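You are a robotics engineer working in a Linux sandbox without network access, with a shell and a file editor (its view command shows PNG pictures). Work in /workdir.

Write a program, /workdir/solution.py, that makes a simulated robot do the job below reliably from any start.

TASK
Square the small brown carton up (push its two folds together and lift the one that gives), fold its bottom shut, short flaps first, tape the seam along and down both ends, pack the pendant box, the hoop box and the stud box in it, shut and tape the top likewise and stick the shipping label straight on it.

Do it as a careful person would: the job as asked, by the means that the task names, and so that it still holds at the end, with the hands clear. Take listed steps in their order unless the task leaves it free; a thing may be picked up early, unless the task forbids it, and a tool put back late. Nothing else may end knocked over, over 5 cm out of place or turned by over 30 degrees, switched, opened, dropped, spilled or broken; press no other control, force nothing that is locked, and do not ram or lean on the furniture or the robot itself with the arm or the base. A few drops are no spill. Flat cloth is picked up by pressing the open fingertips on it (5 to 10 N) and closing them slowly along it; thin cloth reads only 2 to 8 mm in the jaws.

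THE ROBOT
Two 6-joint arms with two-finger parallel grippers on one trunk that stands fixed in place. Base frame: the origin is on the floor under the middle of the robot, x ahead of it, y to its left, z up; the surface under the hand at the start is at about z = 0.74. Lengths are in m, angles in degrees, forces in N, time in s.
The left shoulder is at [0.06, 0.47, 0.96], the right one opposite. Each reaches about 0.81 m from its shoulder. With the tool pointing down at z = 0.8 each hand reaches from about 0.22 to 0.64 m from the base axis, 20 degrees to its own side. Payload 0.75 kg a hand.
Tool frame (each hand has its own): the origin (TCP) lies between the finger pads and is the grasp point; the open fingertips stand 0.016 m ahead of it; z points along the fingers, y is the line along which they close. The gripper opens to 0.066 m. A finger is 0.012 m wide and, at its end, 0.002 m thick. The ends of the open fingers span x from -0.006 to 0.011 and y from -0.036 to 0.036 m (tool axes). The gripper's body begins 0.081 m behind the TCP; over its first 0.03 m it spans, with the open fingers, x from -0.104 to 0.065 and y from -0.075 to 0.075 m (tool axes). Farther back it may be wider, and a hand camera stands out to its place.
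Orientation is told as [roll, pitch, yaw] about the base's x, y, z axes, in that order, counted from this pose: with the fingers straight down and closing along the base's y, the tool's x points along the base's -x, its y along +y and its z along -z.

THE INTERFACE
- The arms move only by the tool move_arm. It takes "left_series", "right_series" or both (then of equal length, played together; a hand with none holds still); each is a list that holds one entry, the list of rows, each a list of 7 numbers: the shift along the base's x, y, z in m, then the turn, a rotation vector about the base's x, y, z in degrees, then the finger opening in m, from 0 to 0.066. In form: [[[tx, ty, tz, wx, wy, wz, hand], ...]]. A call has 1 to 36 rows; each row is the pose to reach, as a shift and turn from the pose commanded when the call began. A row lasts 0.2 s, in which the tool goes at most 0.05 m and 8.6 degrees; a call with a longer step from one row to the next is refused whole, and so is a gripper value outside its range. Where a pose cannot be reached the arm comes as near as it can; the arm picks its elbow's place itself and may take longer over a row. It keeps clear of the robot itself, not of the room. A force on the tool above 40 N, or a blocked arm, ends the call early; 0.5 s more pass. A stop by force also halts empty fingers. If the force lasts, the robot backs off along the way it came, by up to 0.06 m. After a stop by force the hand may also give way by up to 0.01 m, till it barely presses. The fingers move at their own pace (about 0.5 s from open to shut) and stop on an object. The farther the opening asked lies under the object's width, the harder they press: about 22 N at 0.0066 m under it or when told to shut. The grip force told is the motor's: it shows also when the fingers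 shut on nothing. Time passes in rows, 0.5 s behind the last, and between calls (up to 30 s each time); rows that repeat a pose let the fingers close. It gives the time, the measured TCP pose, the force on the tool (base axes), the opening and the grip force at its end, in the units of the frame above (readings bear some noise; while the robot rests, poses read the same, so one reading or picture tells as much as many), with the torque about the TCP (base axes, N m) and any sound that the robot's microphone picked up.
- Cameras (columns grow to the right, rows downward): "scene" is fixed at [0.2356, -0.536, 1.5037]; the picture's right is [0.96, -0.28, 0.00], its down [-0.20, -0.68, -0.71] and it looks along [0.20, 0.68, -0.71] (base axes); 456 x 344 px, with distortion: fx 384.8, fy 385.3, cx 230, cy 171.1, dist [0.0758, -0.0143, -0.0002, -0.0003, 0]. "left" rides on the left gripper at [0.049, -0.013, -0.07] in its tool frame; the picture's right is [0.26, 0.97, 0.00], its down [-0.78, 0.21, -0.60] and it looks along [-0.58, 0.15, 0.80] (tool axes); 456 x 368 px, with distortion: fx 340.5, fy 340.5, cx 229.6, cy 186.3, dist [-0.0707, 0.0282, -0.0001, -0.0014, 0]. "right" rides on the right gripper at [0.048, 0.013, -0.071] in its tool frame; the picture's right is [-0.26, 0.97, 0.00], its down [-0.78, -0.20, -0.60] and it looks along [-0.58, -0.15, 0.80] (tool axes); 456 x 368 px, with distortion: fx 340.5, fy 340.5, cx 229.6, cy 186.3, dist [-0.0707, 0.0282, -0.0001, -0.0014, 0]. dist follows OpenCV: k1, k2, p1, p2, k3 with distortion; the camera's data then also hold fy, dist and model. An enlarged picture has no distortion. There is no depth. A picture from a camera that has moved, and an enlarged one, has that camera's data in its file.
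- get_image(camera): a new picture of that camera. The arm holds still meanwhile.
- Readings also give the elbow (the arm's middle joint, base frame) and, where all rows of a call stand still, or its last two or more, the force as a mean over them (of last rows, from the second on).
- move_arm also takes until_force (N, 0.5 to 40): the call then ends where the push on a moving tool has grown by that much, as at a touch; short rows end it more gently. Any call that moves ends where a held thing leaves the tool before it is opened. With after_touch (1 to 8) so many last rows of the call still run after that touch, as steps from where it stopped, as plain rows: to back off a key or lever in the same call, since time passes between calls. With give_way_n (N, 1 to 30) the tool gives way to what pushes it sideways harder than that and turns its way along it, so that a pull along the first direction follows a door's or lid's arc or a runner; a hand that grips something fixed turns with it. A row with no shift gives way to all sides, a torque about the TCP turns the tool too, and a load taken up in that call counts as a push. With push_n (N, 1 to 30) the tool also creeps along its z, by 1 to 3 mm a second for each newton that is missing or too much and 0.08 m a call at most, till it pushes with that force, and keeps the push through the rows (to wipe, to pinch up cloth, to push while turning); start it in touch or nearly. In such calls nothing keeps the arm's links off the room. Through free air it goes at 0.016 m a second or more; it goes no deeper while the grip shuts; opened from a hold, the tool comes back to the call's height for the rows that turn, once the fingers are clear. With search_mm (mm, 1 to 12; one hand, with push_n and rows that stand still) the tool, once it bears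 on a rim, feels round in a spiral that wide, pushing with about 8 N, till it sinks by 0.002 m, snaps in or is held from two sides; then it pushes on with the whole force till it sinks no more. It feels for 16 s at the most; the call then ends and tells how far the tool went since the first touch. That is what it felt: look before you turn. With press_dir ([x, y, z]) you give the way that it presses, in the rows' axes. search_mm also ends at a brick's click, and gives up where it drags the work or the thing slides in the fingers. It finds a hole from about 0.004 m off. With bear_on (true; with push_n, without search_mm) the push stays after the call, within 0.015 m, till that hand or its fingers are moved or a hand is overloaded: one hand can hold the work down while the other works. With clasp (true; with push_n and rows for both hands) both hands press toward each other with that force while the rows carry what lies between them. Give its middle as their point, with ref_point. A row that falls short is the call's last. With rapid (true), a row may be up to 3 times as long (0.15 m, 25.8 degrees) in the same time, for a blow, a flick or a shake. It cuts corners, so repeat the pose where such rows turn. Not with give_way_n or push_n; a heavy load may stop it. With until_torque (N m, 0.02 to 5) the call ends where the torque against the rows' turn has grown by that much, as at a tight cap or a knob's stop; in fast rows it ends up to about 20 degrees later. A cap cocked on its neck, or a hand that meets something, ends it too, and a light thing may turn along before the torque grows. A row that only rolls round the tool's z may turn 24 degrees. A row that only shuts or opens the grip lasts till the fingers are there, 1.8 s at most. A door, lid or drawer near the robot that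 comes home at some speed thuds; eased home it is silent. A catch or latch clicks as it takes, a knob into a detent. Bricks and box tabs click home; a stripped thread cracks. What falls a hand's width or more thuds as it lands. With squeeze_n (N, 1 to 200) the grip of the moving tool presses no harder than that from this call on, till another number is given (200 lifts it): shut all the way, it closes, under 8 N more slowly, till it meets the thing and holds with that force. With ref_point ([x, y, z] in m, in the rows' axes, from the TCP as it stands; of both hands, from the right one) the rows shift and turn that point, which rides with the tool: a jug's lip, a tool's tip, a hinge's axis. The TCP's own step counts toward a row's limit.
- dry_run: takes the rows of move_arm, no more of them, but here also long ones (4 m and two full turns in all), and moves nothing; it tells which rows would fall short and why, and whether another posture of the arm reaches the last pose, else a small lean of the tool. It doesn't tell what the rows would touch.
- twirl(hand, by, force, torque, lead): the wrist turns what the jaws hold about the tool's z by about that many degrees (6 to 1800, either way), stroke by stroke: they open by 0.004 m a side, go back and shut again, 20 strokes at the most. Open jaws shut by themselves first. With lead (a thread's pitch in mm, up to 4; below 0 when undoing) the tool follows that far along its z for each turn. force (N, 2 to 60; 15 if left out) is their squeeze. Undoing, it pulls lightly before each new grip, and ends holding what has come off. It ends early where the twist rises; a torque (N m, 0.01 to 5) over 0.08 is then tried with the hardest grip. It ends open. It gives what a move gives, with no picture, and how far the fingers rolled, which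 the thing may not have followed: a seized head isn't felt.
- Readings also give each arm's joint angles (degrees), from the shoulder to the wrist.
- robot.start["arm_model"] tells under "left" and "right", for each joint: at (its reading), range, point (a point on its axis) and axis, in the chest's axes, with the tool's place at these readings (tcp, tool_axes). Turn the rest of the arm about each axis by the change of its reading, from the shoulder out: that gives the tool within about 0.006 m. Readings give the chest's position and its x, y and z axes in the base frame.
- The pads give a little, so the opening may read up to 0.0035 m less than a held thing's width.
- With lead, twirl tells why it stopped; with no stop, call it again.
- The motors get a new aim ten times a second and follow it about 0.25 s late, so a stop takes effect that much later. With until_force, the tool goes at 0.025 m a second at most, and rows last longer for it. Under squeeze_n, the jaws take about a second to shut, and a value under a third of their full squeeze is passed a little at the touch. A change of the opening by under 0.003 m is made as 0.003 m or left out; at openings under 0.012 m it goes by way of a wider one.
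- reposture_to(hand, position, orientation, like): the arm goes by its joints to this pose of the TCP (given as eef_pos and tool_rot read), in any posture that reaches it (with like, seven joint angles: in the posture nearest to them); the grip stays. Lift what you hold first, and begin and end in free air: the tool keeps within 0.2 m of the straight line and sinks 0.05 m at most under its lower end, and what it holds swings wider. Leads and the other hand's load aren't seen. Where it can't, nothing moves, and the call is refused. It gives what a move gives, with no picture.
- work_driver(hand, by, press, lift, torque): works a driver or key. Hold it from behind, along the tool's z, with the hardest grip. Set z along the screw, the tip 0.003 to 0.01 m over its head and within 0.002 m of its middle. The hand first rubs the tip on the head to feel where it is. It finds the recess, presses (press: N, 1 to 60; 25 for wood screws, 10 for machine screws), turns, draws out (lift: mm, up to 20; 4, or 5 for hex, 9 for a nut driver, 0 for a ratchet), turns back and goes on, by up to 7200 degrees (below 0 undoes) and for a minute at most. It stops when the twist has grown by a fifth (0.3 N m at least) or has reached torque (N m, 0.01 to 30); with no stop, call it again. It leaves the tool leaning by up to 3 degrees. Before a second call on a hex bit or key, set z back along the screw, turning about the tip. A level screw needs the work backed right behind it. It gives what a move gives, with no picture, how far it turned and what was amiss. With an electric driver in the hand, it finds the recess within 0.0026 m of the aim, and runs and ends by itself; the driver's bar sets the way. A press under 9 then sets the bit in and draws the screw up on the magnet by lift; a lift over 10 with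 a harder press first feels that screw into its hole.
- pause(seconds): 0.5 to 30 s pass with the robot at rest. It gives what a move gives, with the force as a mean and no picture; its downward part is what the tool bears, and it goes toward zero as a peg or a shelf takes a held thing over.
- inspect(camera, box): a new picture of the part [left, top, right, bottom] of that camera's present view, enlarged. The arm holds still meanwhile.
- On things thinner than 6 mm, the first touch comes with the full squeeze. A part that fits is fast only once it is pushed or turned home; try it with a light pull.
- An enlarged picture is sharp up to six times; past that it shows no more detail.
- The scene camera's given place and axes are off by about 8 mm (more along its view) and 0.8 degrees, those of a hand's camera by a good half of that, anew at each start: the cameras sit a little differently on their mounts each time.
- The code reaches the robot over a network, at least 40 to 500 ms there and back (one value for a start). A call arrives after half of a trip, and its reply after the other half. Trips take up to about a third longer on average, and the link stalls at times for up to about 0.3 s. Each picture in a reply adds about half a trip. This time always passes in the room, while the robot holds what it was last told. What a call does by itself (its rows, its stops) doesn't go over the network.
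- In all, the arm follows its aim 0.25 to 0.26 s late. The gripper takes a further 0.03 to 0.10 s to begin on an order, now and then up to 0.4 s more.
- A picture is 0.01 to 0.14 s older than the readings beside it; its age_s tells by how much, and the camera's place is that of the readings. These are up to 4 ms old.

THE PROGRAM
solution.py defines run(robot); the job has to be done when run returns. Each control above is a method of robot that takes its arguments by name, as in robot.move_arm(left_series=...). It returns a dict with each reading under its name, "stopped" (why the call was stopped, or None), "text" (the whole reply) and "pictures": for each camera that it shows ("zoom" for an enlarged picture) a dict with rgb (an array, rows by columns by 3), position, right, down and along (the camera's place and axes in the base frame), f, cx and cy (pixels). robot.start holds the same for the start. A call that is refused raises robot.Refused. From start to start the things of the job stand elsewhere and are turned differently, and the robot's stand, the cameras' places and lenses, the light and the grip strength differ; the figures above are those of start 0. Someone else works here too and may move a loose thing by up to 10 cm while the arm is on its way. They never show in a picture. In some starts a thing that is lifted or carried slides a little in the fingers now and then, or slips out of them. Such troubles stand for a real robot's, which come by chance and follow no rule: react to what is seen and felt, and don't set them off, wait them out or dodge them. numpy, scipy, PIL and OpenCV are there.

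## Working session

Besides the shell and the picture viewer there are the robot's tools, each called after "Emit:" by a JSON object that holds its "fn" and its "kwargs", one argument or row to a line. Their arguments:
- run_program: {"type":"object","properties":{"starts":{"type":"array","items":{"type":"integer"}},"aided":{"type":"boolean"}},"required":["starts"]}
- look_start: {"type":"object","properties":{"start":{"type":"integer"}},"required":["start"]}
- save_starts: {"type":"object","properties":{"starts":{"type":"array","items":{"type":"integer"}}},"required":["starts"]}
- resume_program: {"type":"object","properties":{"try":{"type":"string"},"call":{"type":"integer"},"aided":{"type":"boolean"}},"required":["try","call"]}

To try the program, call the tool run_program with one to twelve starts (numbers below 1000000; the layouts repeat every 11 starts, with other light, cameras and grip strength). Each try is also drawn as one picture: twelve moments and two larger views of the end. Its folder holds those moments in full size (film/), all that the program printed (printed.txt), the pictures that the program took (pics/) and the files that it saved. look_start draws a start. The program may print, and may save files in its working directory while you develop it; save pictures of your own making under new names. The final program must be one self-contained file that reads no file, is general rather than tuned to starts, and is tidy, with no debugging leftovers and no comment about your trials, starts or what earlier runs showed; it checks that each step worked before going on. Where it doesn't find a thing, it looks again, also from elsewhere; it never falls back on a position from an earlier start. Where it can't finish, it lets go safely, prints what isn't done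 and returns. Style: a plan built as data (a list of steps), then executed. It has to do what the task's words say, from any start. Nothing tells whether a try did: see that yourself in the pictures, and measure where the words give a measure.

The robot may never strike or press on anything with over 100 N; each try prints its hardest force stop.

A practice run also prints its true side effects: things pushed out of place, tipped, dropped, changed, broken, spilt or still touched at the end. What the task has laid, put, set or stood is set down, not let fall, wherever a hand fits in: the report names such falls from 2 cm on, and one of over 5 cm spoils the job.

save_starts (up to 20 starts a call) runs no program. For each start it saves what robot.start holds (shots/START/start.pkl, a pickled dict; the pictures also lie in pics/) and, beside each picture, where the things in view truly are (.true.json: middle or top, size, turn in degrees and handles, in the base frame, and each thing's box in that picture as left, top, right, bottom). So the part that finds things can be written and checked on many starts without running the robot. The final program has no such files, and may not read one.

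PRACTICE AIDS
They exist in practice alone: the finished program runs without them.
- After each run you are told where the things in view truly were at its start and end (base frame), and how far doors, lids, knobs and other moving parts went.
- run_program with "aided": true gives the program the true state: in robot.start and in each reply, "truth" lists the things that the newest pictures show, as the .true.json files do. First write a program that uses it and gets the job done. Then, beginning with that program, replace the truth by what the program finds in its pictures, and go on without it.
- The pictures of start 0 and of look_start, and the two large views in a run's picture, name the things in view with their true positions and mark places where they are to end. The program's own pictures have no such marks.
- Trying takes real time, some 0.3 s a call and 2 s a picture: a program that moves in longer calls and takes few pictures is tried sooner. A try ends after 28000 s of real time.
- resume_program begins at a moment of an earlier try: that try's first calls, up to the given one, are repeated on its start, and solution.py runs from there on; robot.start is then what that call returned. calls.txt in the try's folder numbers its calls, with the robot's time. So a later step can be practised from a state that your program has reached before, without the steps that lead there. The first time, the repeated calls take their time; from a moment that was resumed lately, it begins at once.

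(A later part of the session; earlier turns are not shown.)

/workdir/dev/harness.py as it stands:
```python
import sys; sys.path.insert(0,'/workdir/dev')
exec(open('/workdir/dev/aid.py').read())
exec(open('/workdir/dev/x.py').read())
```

```bash
cd /workdir; awk '{print $1,$2,$4}' runs/148_start1052/calls.txt | sed -n 78,175p | paste - - - - - - | cut -c1-200; ls runs/148_start1052/pics | grep png | head -60 | tr '\n' ' '
```

```text
78 97.5 get_image	79 99.0 reposture_to	80 99.1 get_image	81 101.3 reposture_to	82 102.7 reposture_to	83 104.2 reposture_to
84 135.8 reposture_to	85 137.6 move_arm	86 139.4 move_arm	87 140.7 reposture_to	88 141.8 reposture_to	89 142.6 reposture_to
90 143.5 reposture_to	91 143.6 inspect	92 143.7 inspect	93 143.8 inspect	94 144.0 inspect	95 145.7 reposture_to
96 147.3 reposture_to	97 147.4 get_image	98 149.1 reposture_to	99 150.8 reposture_to	100 150.9 get_image	101 152.2 reposture_to
102 152.3 get_image	103 154.6 reposture_to	104 156.1 reposture_to	105 158.1 reposture_to	106 160.0 reposture_to	107 160.1 get_image
108 162.7 reposture_to	109 164.4 reposture_to	110 165.9 reposture_to	111 167.3 reposture_to	112 169.3 reposture_to	113 171.2 reposture_to
114 171.3 get_image	115 173.5 reposture_to	116 175.6 reposture_to	117 175.7 get_image	118 177.1 reposture_to	119 177.2 get_image
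120 178.8 reposture_to	121 180.4 reposture_to	122 180.5 get_image	123 182.3 reposture_to	124 184.1 reposture_to	125 185.9 reposture_to
126 185.9 get_image	127 187.4 reposture_to	128 187.5 get_image	129 189.1 reposture_to	130 190.6 reposture_to	131 192.7 reposture_to
132 194.8 reposture_to	133 194.9 get_image	134 196.7 reposture_to	135 198.3 reposture_to	136 198.4 get_image	137 199.8 reposture_to
138 199.8 get_image	139 202.1 reposture_to	140 203.6 reposture_to	141 205.7 reposture_to	142 207.5 reposture_to	143 207.6 get_image
144 210.3 reposture_to	145 212.0 reposture_to	146 213.5 reposture_to	147 214.9 reposture_to	148 216.9 reposture_to	149 218.8 reposture_to
150 218.9 get_image	151 221.1 reposture_to	152 223.2 reposture_to	153 223.2 get_image	154 224.7 reposture_to	155 224.8 get_image
156 226.4 reposture_to	157 228.0 reposture_to	158 228.1 get_image	159 229.9 reposture_to	160 231.7 reposture_to	161 233.4 reposture_to
162 233.5 get_image	163 234.9 reposture_to	164 235.0 get_image	165 237.3 reposture_to	166 238.8 reposture_to	167 240.3 reposture_to
168 271.9 reposture_to	169 273.7 move_arm	170 275.5 move_arm	171 276.8 reposture_to	172 277.8 reposture_to	173 278.7 reposture_to
174 279.6 reposture_to	175 279.7 inspect				
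000_left.png 000_right.png 000_scene.png 001_scene.png 008_zoom.png 009_zoom.png 010_zoom.png 011_zoom.png 015_left.png 018_left.png 020_left.png 027_left.png 036_left.png 039_left.png 042_left.png 045_left.png 050_left.png 053_left.png 059_right.png 063_right.png 065_right.png 071_right.png 080_right.png 084_right.png 086_right.png 089_right.png 094_right.png 097_right.png 111_zoom.png 112_zoom.png 113_zoom.png 114_zoom.png 117_left.png 120_left.png 123_left.png 128_left.png 136_left.png 140_left.png 142_left.png 146_left.png 150_left.png 152_left.png 158_right.png 161_right.png 163_right.png 169_right.png 177_right.png 180_right.png 183_right.png 186_right.png 190_right.png 192_right.png 205_zoom.png 206_zoom.png 207_zoom.png 208_zoom.png 211_left.png 215_left.png 217_left.png 222_left.png 
```

View /workdir/runs/148_start1052/film.png

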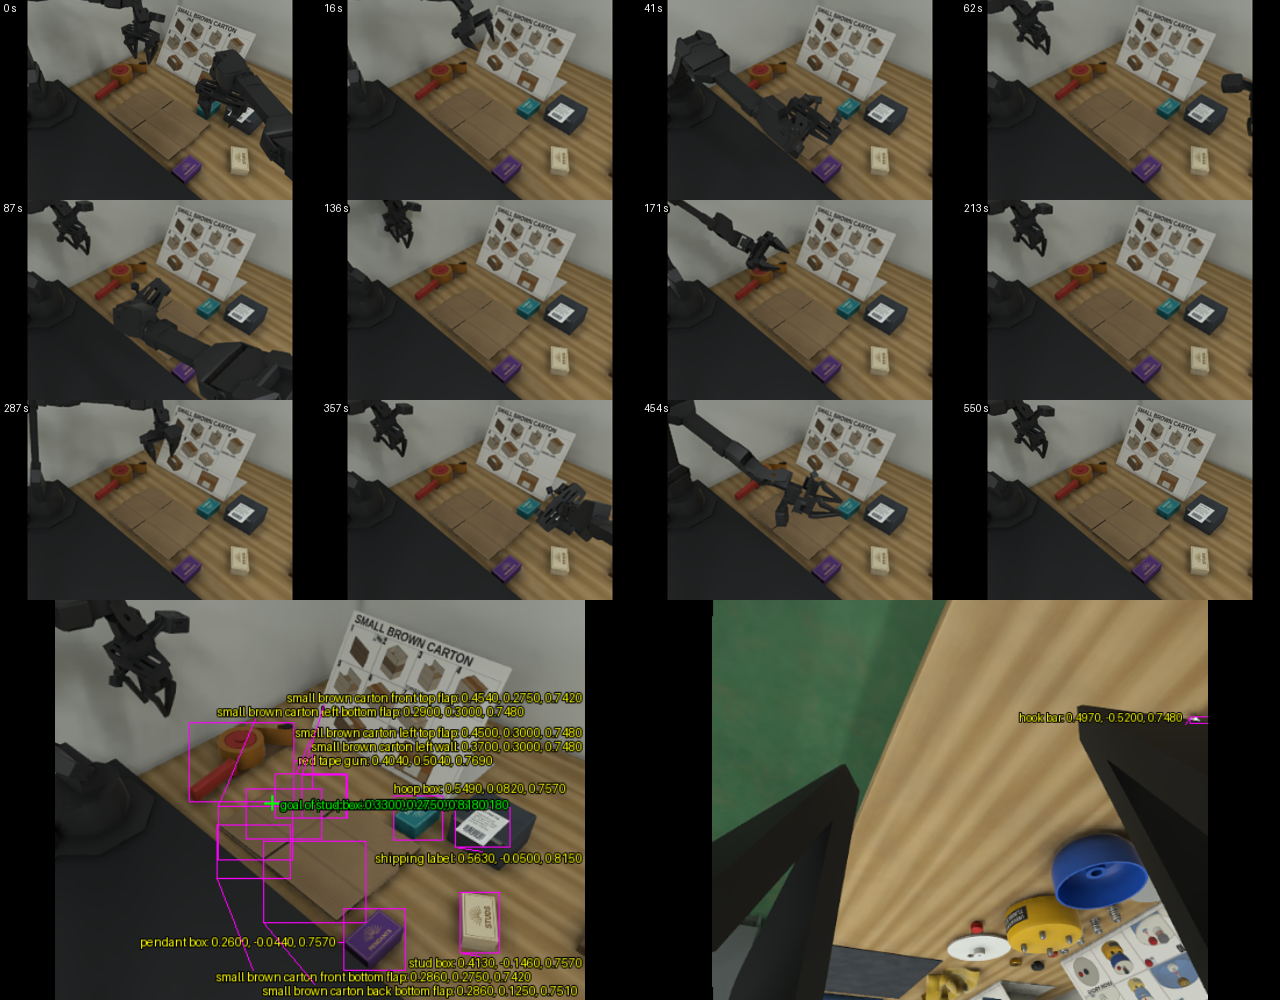

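```bash
cd /workdir && wc -l src/* && cat src/e_job.py
```

```text
     5 src/0_head.txt
   445 src/a_motion.py
   208 src/b_sight.py
   151 src/c_fit.py
   279 src/d_things.py
   229 src/e_job.py
   123 src/f_boxes.py
   139 src/g_erect.py
   150 src/g_fold.py
   115 src/h_move.py
   293 src/i_tape.py
    59 src/j_pack.py
   155 src/k_label.py
    48 src/y_plan.py
  2399 total


# ---------------------------------------------------------------- looking and reaching

PARK = {'left': np.array([0.0, -40, 135, 0, 75, 0]), 'right': np.array([-50.0, -40, 135, 0, 75, 0])}
# Postures from which the hand cameras see the table from many sides.
LOOKS = np.array([[82, -10, 138, -85, 57, -25], [28, 17, 82, 7, 76, -80], [25, 4, 96, 9, 57, -117],
                  [6, 17, 97, -108, -88, -146], [6, -2, 140, 101, 69, 16], [87, 28, 80, 110, -64, 41],
                  [86, 43, 61, 108, -93, 87], [85, -9, 139, 89, -64, 149], [51, 46, 37, 8, 86, 122],
                  [59, 36, 58, -3, 81, 78]], float)
SIGHT = unit([-0.43, 0, 0.89])      # the way in which a hand camera looks past the fingers


class Bench:
    """Knows where the things are, and gets the hands to them."""

    def __init__(self, robot):
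        self.bot = Bot(robot)
        self.left, self.right = self.hands = self.bot.hands
        self.eyes = Eyes(self.bot)
        self.boxes = {name: Box(name) for name in BOX_HUES}
        self.label, self.gun, self.blank, self.carton = Label('label'), Gun('tape gun'), Blank('carton'), Carton('carton')

    def park(self, *hands):
        for hand in hands or self.hands:
            if abs(hand.q - PARK[hand.side]).max() > 3:
                self.bot.move_joints(hand, PARK[hand.side])

    def put_back(self, hand):
        """Sets down what a hand holds, the way it was taken up."""
        (above, *lift), posture = hand.taken
        self.bot.move_joints(hand, posture)
        hand.load, hand.taken = NOTHING, None
        self.bot.go(hand, *lift[-2::-1], step=0.008)
        self.bot.grip(hand, above[2])
        self.bot.fly(hand, above, step=0.015)

    def let_go(self):
        """Draws the hands back from wherever they are, puts back what they hold and parks them."""
        for hand in self.hands:
            hand.halt()
            if hand.width < 0.01 and hand.taken:
                hand.load, hand.taken = NOTHING, None
            if hand.pos[2] < TABLE + 0.27:
                back = -0.04 * at_height(hand.R[:, 2], 0) ** 3
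                with contextlib.suppress(Failed):
                    self.bot.fly(hand, (hand.p + back + 0.02 * UP,),
                                 (at_height(hand.p + back, max(hand.p[2] + 0.06, TABLE + 0.23)),), step=0.012)
        for hand in self.hands:
            with contextlib.suppress(Failed):
                if hand.taken:
                    self.put_back(hand)
                self.park(hand)

    def survey(self):
        """Looks at the table from many sides, which tells the errors of joints and cameras, and finds all things."""
        blocks = self.bot.blocks
        blocks.update(things=Block((0.6, 0), (0.9, 1.4), TABLE + 0.11), back=Block((0.85, 0), (0.56, 1.4), 1.1))
        for hand in self.hands:
            self.bot.hop(hand, hand.q - [0, 2, 0, 0, 0, 0])
        self.park()
        views = [self.eyes.zoom(np.array([x, y, LID]), 0.17) for x, y in ((.42, -.1), (.42, .15), (.42, .4), (.62, .2))]
        views = [view for view in views if view]
        for hand in self.hands:
            for q in LOOKS:
                self.bot.move_joints(hand, q)
                views.append(self.eyes.look(hand))
            self.park(hand)
        self.eyes.calibrate(views)
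        things = [*self.boxes.values(), self.label, self.gun, self.blank]
        doubtful = [thing for thing in things if not thing.update(views, near=False) or thing.quality < thing.sure - 0.1]
        if doubtful:
            views += self.scan()
        for thing in things:
            if thing in doubtful and not thing.update(views, near=False):
                raise Failed(f'the {thing.name} is not to be seen')
            self.note(thing)
        wood = likeness(views, GRID + TABLE * UP, WOOD, True)
        self.edge = table_edge(wood)
        del blocks['things'], blocks['back']
        blocks['leaflet'] = Block((bare_up_to(wood, 0.5, 0.25, 0.38) + 0.25, 0.275), (0.4, 0.35), 1.1)
        front = bare_up_to(wood, 0.4, -0.65, -0.3)
        blocks['display'] = Block([(front + 0.2, -0.65), (front + 0.27, -0.65)], (0.4, 0.6), np.array([TABLE + 0.05, 1.1]))
        self.lane = np.array([max(self.edge + 0.075, 0.315), -0.3])
        self.queue = sorted(self.boxes, key=lambda name: norm(self.boxes[name].values[:2] - self.lane))
        blocks['wall'] = Block((0.5, self.gun.values[1] + 0.35), (1, 0.4), 1.6)

    def note(self, thing):
        """Has the arms keep clear of a thing."""
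        along, yaw = thing.axes[:, 0], thing.values[2]
        if isinstance(thing, Box):
            block = Block(thing.centre, BOX[:2], LID, yaw)
        elif thing is self.label:
            block = Block(thing.centre + 0.026 * along, (0.142, 0.12), LABEL_LEVEL, yaw)
        elif thing is self.gun:
            middles = thing.centre + np.array([(-0.12, -0.027, 0), (0, 0, 0), (0.08, -0.04, 0)]) @ thing.axes.T
            block = Block(middles, [(0.14, 0.03), (0.112, 0.112), (0.1, 0.08)], thing.level - np.array([0.01, 0, 0]), yaw)
        elif thing is self.blank:
            run, rise = 2 * HALF_WIDE * toward(thing.values[3])[:2]
            block = Block(thing.centre + run / 2 * along, (0.21 + abs(run), 0.24), TABLE + 2 * CARD + rise, yaw)
        else:
            block = Block(thing.centre, (0.208, 0.158), thing.level + 0.008 + FLAP * cos(thing.folds.min()), yaw)
        self.bot.blocks[thing.name] = block

    def glance(self, thing):
        """Pictures of a thing from all cameras that face it."""
        views = [self.eyes.zoom(thing.centre, thing.radius)]
        for hand in self.hands:
            ray = (thing.centre - hand.pos) @ hand.rot - LENS * [1, hand.sign, 1]
            if 0.1 < norm(ray) < 0.6 and unit(ray) @ (LENS_AXES[:, 2] * [1, hand.sign, 1]) > cos(28):
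                views.append(self.eyes.look(hand))
        views = [view for view in views if view]
        for view, hand in itertools.product(views, self.hands):
            middles, radii = hand.balls(hand.q_read + hand.offset)
            view.cover(middles[0, len(GRIPPER):-6], radii[len(GRIPPER):-6])
        return views

    def peer(self, hand, point, aside=0, leans=(0, 15, -15, 30)):
        """Holds a hand's camera over a place, if it can."""
        course = heading(point - hand.shoulder)
        for lean, distance, swing in itertools.product(leans, (0.28, 0.22), (aside, aside / 2, -20, 20)):
            axes = tilt(course + swing, lean)
            pose = point - axes @ (distance * SIGHT + LENS), axes, OPEN
            q = self.bot.posture_for(hand, [pose], margin=0.03)
            if q is not None and self.bot.apart(hand, q)[0] > 0.05:
                self.bot.travel(hand, [pose])
                return True
        return False

    def peers(self, thing, hands, aside=0):
        """Pictures of a thing from those hands that can be held over it, one after the other."""
        views = []
        for hand in hands:
            if self.peer(hand, thing.centre, aside):
                views.append(self.eyes.look(hand))
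                self.park(hand)
        return views

    def overview(self, thing):
        """Pictures of a thing with no arm over it: from the scene camera, and from a hand if the arms hide it from that."""
        views = self.glance(thing)
        points = corners_of(thing.shape(thing.values))
        if not any((view.shows(view.project(points)) & ~view.at(view.arms, view.project(points))).mean() > 0.7 for view in views):
            views += self.peers(thing, self.hands)
        return views

    def scan(self):
        """Pictures of the whole table from above."""
        views = []
        for hand in self.hands:
            for x, y in ((0.4, 0.6), (0.4, 0.4), (0.35, 0.15), (0.5, 0.1)):
                if self.peer(hand, np.array([x, hand.sign * y, LID]), -20):
                    views.append(self.eyes.look(hand))
            self.park(hand)
        return views

    def seek(self, thing, free=None):
        """Looks for a thing from elsewhere, with the hands that are free."""
        free, views = self.hands if free is None else free, []
        for aside in (0, 40, -40) if free else ():
            self.park(*free)
            views += [self.eyes.zoom(thing.centre, thing.radius + 0.1)] * (aside == 0) + self.peers(thing, free, aside)
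            if thing.update([view for view in views if view]):
                return
        if len(free) < 2 or not thing.update([view for view in views if view] + self.scan(), near=False):
            raise Failed(f'the {thing.name} is not to be seen')

    def find(self, thing, free=None):
        """Looks where a thing is now."""
        if not thing.update(self.glance(thing)):
            self.seek(thing, free)
        self.note(thing)

    def choose(self, route, options, ignore=()):
        """The first option, a hand and what else a route takes, with which that hand can go the route."""
        return next((option for option in options if self.bot.posture_for(option[0], route(*option), ignore) is not None), None)

    def line_up(self, thing, go, free=None):
        """Has go() bring the hands near a thing, and again till they are near where it is seen from there."""
        sought = False
        for _ in range(4):
            go()
            before = thing.values
            if thing.update(self.glance(thing)) or sought:
                self.note(thing)
                if norm(thing.values[:2] - before[:2]) < 0.025 and abs(wrap(thing.values[2] - before[2], 180)) < 12:
                    return go()
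            else:
                self.seek(thing, free)
                self.note(thing)
                sought = True
        raise Failed(f'the {thing.name} does not stay where it is seen')

    def approach(self, thing, route, options, ignore=(), free=None):
        """Brings a hand to the start of a route at a thing. Gives the hand and the route."""
        def go():
            option = self.choose(route, options, (thing.name, *ignore))
            if option is None:
                raise Failed(f'no hand gets at the {thing.name}')
            self.bot.travel(option[0], route(*option), (thing.name, *ignore))
            return option[0], route(*option)

        return self.line_up(thing, go, free)

    def drag(self, thing, hands, spot, top, moves):
        """Presses the spread fingertips on a spot of a thing and draws it along the table.
        The moves tell the spot's shift in x and y and the turn, from the start on; it makes as many as the arm can."""
        def route(hand, count, lean, way):
            axes = tilt(thing.values[2] + way, lean)
            tip = at_height(thing.centre + thing.axes @ spot, top + 0.003)
            return [by_tip(tip + 0.09 * UP + 0.03 * axes[:, 0], axes, OPEN), by_tip(tip, axes),
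                    *[by_tip(tip + at_height(move, 0), spin(move[2]) @ axes) for move in moves[:count]]]

        options = itertools.product(hands, range(len(moves), 0, -1), (0, 12, 24), (0, 180) if thing is self.blank else (90, -90))
        before = thing.centre
        hand, (_, start, *path) = self.approach(thing, route, list(options), ['table', *self.boxes])
        if norm(thing.centre - before) > 0.025:
            return
        legs = np.diff([start[0], *[pose[0] for pose in path]], axis=0)
        self.bot.fly(hand, (start[0] + 0.012 * UP,))
        self.bot.go(hand, start, step=0.006)
        self.bot.go(hand, start, start, start, *path[:-1], (path[-1][0] + 0.004 * unit(legs[-1]), path[-1][1]),
                    step=max(0.012, norm(legs).sum() / 26), push_n=7)
        self.bot.shift(hand, 0.05 * UP, step=0.02)
        self.bot.hop(hand, hand.q - [0, 4, 0, 0, 0, 0])
        move = moves[len(path) - 1]
        shift = at_height(move, 0) + (np.eye(3) - spin(move[2])) @ thing.axes @ spot
        thing.values = thing.values + np.r_[shift[:2], move[2], np.zeros(len(thing.values) - 3)]
        self.note(thing)
```

```bash
cd /workdir && cat runs/148_start1052/printed.txt; tail -30 runs/148_start1052/calls.txt | cut -c1-260; cat dev/probe.py; cat dev/build.sh
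```

```text
survey: stopped (left hand): the force on the tool passed its limit at 40 N (the readings are from after the stop); the commanded pose is now the measured one
survey: stopped (left hand): the force on the tool passed its limit at 40 N (the readings are from after the stop); the commanded pose is now the measured one
survey: stopped (left hand): the force on the tool passed its limit at 40 N (the readings are from after the stop); the commanded pose is now the measured one
survey: stopped (left hand): the force on the tool passed its limit at 40 N (the readings are from after the stop); the commanded pose is now the measured one
Not done: find the things; set the boxes aside; square the carton up; stand the carton bottom up; fold the bottom shut; tape the bottom; put the tape gun back; turn the carton over; pack the pendant box; pack the hoop box; pack the stud box; fold the top shut; tape the top; put the tape gun back; take the label; stick the label on
311 479.6 s get_image
312 482.3 s reposture_to
313 484.0 s reposture_to
314 485.4 s reposture_to
315 486.9 s reposture_to
316 488.9 s reposture_to
317 490.8 s reposture_to
318 490.9 s get_image
319 493.0 s reposture_to
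320 495.1 s reposture_to
321 495.2 s get_image
322 496.6 s reposture_to
323 496.7 s get_image
324 498.4 s reposture_to
325 499.9 s reposture_to
326 500.0 s get_image
327 501.9 s reposture_to
328 503.6 s reposture_to
329 505.4 s reposture_to
330 505.5 s get_image
331 506.9 s reposture_to
332 507.0 s get_image
333 509.1 s reposture_to
334 510.6 s reposture_to
335 512.1 s reposture_to
336 543.7 s reposture_to
337 545.5 s move_arm
338 547.3 s move_arm
339 548.6 s reposture_to
340 549.6 s reposture_to
import numpy as np, json
def run(robot):
    s=robot.start
    print(*[l[:90] for l in s['text'].split('\n') if l.startswith(('time','heard','left_eef','left_ft_f','right_eef','right_ft_f','right_joint','stopped'))],sep=' | ')
    r=robot.get_image(camera='scene'); p=r['pictures']['scene']
    d=np.array(s['left_eef_pos'])-[0,0,.12]-p['position']; z=d@p['along']; u,v=p['cx']+p['f']*(d@p['right'])/z,p['cy']+p['f']*(d@p['down'])/z; h=p['f']*.25/z
    robot.inspect(camera='scene',box=[int(max(0,u-h*1.2)),int(max(0,v-h)),int(min(455,u+h*1.2)),int(min(343,v+h))]); robot.get_image(camera='left')
#!/bin/bash
# build.sh: the real solution.py; build.sh dev: the harness
cd /workdir
if [ "$1" = dev ]; then cp dev/harness.py solution.py; else cat src/0_head.txt src/[a-y]_*.py > solution.py; cp solution.py dev/built_$(date +%H%M).py; wc -l solution.py; fi
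```

```bash
cd /workdir && cat runs/148_start1052/calls.txt | awk '{print $1,$2,$4}' | sed -n '1,340p' | tr '\n' ';' | cut -c1-9000; echo; ls runs/148_start1052 runs/148_start1052/pics | head -120
```

```text
1 0.1 get_image;2 1.0 reposture_to;3 1.8 reposture_to;4 3.4 reposture_to;5 5.2 reposture_to;6 7.1 reposture_to;7 7.1 inspect;8 7.3 inspect;9 7.4 inspect;10 7.5 inspect;11 9.2 reposture_to;12 10.8 reposture_to;13 10.9 get_image;14 12.7 reposture_to;15 14.4 reposture_to;16 14.4 get_image;17 15.8 reposture_to;18 15.9 get_image;19 18.3 reposture_to;20 19.8 reposture_to;21 21.8 reposture_to;22 23.6 reposture_to;23 23.7 get_image;24 26.6 reposture_to;25 28.3 reposture_to;26 29.7 reposture_to;27 31.1 reposture_to;28 33.1 reposture_to;29 35.1 reposture_to;30 35.2 get_image;31 37.3 reposture_to;32 39.5 reposture_to;33 39.6 get_image;34 41.1 reposture_to;35 41.2 get_image;36 42.8 reposture_to;37 44.4 reposture_to;38 44.5 get_image;39 46.3 reposture_to;40 48.1 reposture_to;41 49.8 reposture_to;42 49.9 get_image;43 51.3 reposture_to;44 51.4 get_image;45 53.0 reposture_to;46 54.6 reposture_to;47 56.7 reposture_to;48 58.8 reposture_to;49 58.9 get_image;50 60.6 reposture_to;51 62.3 reposture_to;52 62.4 get_image;53 63.7 reposture_to;54 63.8 get_image;55 66.2 reposture_to;56 67.7 reposture_to;57 69.7 reposture_to;58 71.5 reposture_to;59 71.6 get_image;60 74.4 reposture_to;61 76.1 reposture_to;62 77.5 reposture_to;63 78.9 reposture_to;64 80.9 reposture_to;65 82.9 reposture_to;66 83.0 get_image;67 85.1 reposture_to;68 87.2 reposture_to;69 87.3 get_image;70 88.7 reposture_to;71 88.8 get_image;72 90.5 reposture_to;73 92.0 reposture_to;74 92.1 get_image;75 93.9 reposture_to;76 95.7 reposture_to;77 97.5 reposture_to;78 97.5 get_image;79 99.0 reposture_to;80 99.1 get_image;81 101.3 reposture_to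;82 102.7 reposture_to;83 104.2 reposture_to;84 135.8 reposture_to;85 137.6 move_arm;86 139.4 move_arm;87 140.7 reposture_to;88 141.8 reposture_to;89 142.6 reposture_to;90 143.5 reposture_to;91 143.6 inspect;92 143.7 inspect;93 143.8 inspect;94 144.0 inspect;95 145.7 reposture_to;96 147.3 reposture_to;97 147.4 get_image;98 149.1 reposture_to;99 150.8 reposture_to;100 150.9 get_image;101 152.2 reposture_to;102 152.3 get_image;103 154.6 reposture_to;104 156.1 reposture_to;105 158.1 reposture_to;106 160.0 reposture_to;107 160.1 get_image;108 162.7 reposture_to;109 164.4 reposture_to;110 165.9 reposture_to;111 167.3 reposture_to;112 169.3 reposture_to;113 171.2 reposture_to;114 171.3 get_image;115 173.5 reposture_to;116 175.6 reposture_to;117 175.7 get_image;118 177.1 reposture_to;119 177.2 get_image;120 178.8 reposture_to;121 180.4 reposture_to;122 180.5 get_image;123 182.3 reposture_to;124 184.1 reposture_to;125 185.9 reposture_to;126 185.9 get_image;127 187.4 reposture_to;128 187.5 get_image;129 189.1 reposture_to;130 190.6 reposture_to;131 192.7 reposture_to;132 194.8 reposture_to;133 194.9 get_image;134 196.7 reposture_to;135 198.3 reposture_to;136 198.4 get_image;137 199.8 reposture_to;138 199.8 get_image;139 202.1 reposture_to;140 203.6 reposture_to;141 205.7 reposture_to;142 207.5 reposture_to;143 207.6 get_image;144 210.3 reposture_to;145 212.0 reposture_to;146 213.5 reposture_to;147 214.9 reposture_to;148 216.9 reposture_to;149 218.8 reposture_to;150 218.9 get_image;151 221.1 reposture_to;152 223.2 reposture_to;153 223.2 get_image;154 224.7 reposture_to;155 224.8 get_image;156 226.4 reposture_to;157 228.0 reposture_to;158 228.1 get_image;159 229.9 reposture_to;160 231.7 reposture_to;161 233.4 reposture_to;162 233.5 get_image;163 234.9 reposture_to;164 235.0 get_image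;165 237.3 reposture_to;166 238.8 reposture_to;167 240.3 reposture_to;168 271.9 reposture_to;169 273.7 move_arm;170 275.5 move_arm;171 276.8 reposture_to;172 277.8 reposture_to;173 278.7 reposture_to;174 279.6 reposture_to;175 279.7 inspect;176 279.8 inspect;177 279.9 inspect;178 280.1 inspect;179 281.8 reposture_to;180 283.4 reposture_to;181 283.5 get_image;182 285.2 reposture_to;183 286.9 reposture_to;184 287.0 get_image;185 288.3 reposture_to;186 288.4 get_image;187 290.8 reposture_to;188 292.2 reposture_to;189 294.3 reposture_to;190 296.1 reposture_to;191 296.2 get_image;192 298.8 reposture_to;193 300.6 reposture_to;194 302.0 reposture_to;195 303.4 reposture_to;196 305.4 reposture_to;197 307.4 reposture_to;198 307.5 get_image;199 309.6 reposture_to;200 311.7 reposture_to;201 311.8 get_image;202 313.3 reposture_to;203 313.4 get_image;204 315.0 reposture_to;205 316.5 reposture_to;206 316.6 get_image;207 318.5 reposture_to;208 320.2 reposture_to;209 322.0 reposture_to;210 322.1 get_image;211 323.5 reposture_to;212 323.6 get_image;213 325.2 reposture_to;214 326.7 reposture_to;215 328.8 reposture_to;216 330.9 reposture_to;217 331.0 get_image;218 332.7 reposture_to;219 334.4 reposture_to;220 334.5 get_image;221 335.9 reposture_to;222 335.9 get_image;223 338.2 reposture_to;224 339.7 reposture_to;225 341.7 reposture_to;226 343.5 reposture_to;227 343.6 get_image;228 346.4 reposture_to;229 348.1 reposture_to;230 349.5 reposture_to;231 350.9 reposture_to;232 352.9 reposture_to;233 354.9 reposture_to;234 354.9 get_image;235 357.1 reposture_to;236 359.2 reposture_to;237 359.3 get_image;238 360.7 reposture_to;239 360.8 get_image;240 362.5 reposture_to;241 364.0 reposture_to;242 364.1 get_image;243 365.9 reposture_to;244 367.7 reposture_to;245 369.5 reposture_to;246 369.6 get_image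;247 371.0 reposture_to;248 371.1 get_image;249 373.3 reposture_to;250 374.7 reposture_to;251 376.2 reposture_to;252 407.8 reposture_to;253 409.6 move_arm;254 411.4 move_arm;255 412.7 reposture_to;256 413.7 reposture_to;257 414.6 reposture_to;258 415.4 reposture_to;259 415.5 inspect;260 415.6 inspect;261 415.8 inspect;262 415.9 inspect;263 417.6 reposture_to;264 419.2 reposture_to;265 419.3 get_image;266 421.0 reposture_to;267 422.7 reposture_to;268 422.8 get_image;269 424.1 reposture_to;270 424.2 get_image;271 426.5 reposture_to;272 428.0 reposture_to;273 430.0 reposture_to;274 431.9 reposture_to;275 432.0 get_image;276 434.7 reposture_to;277 436.4 reposture_to;278 437.9 reposture_to;279 439.3 reposture_to;280 441.3 reposture_to;281 443.2 reposture_to;282 443.3 get_image;283 445.5 reposture_to;284 447.6 reposture_to;285 447.7 get_image;286 449.1 reposture_to;287 449.2 get_image;288 450.8 reposture_to;289 452.4 reposture_to;290 452.5 get_image;291 454.3 reposture_to;292 456.1 reposture_to;293 457.8 reposture_to;294 457.9 get_image;295 459.3 reposture_to;296 459.4 get_image;297 461.0 reposture_to;298 462.6 reposture_to;299 464.7 reposture_to;300 466.8 reposture_to;301 466.9 get_image;302 468.6 reposture_to;303 470.3 reposture_to;304 470.4 get_image;305 471.8 reposture_to;306 471.9 get_image;307 474.1 reposture_to;308 475.6 reposture_to;309 477.6 reposture_to;310 479.5 reposture_to;311 479.6 get_image;312 482.3 reposture_to;313 484.0 reposture_to;314 485.4 reposture_to;315 486.9 reposture_to;316 488.9 reposture_to;317 490.8 reposture_to;318 490.9 get_image;319 493.0 reposture_to;320 495.1 reposture_to;321 495.2 get_image;322 496.6 reposture_to;323 496.7 get_image;324 498.4 reposture_to;325 499.9 reposture_to;326 500.0 get_image;327 501.9 reposture_to;328 503.6 reposture_to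;329 505.4 reposture_to;330 505.5 get_image;331 506.9 reposture_to;332 507.0 get_image;333 509.1 reposture_to;334 510.6 reposture_to;335 512.1 reposture_to;336 543.7 reposture_to;337 545.5 move_arm;338 547.3 move_arm;339 548.6 reposture_to;340 549.6 reposture_to;

runs/148_start1052:
calls.txt
film
film.png
pics
printed.txt
solution.py

runs/148_start1052/pics:
000_left.json
000_left.png
000_right.json
000_right.png
000_scene.json
000_scene.png
001_scene.json
001_scene.png
008_zoom.json
008_zoom.png
009_zoom.json
009_zoom.png
010_zoom.json
010_zoom.png
011_zoom.json
011_zoom.png
015_left.json
015_left.png
018_left.json
018_left.png
020_left.json
020_left.png
027_left.json
027_left.png
036_left.json
036_left.png
039_left.json
039_left.png
042_left.json
042_left.png
045_left.json
045_left.png
050_left.json
050_left.png
053_left.json
053_left.png
059_right.json
059_right.png
063_right.json
063_right.png
065_right.json
065_right.png
071_right.json
071_right.png
080_right.json
080_right.png
084_right.json
084_right.png
086_right.json
086_right.png
089_right.json
089_right.png
094_right.json
094_right.png
097_right.json
097_right.png
111_zoom.json
111_zoom.png
112_zoom.json
112_zoom.png
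113_zoom.json
113_zoom.png
114_zoom.json
114_zoom.png
117_left.json
117_left.png
120_left.json
120_left.png
123_left.json
123_left.png
128_left.json
128_left.png
136_left.json
136_left.png
140_left.json
140_left.png
142_left.json
142_left.png
146_left.json
146_left.png
150_left.json
150_left.png
152_left.json
152_left.png
158_right.json
158_right.png
161_right.json
161_right.png
163_right.json
163_right.png
169_right.json
169_right.png
177_right.json
177_right.png
180_right.json
180_right.png
183_right.json
183_right.png
186_right.json
186_right.png
190_right.json
190_right.png
192_right.json
192_right.png
205_zoom.json
205_zoom.png
206_zoom.json
206_zoom.png
207_zoom.json
207_zoom.png
208_zoom.json
```

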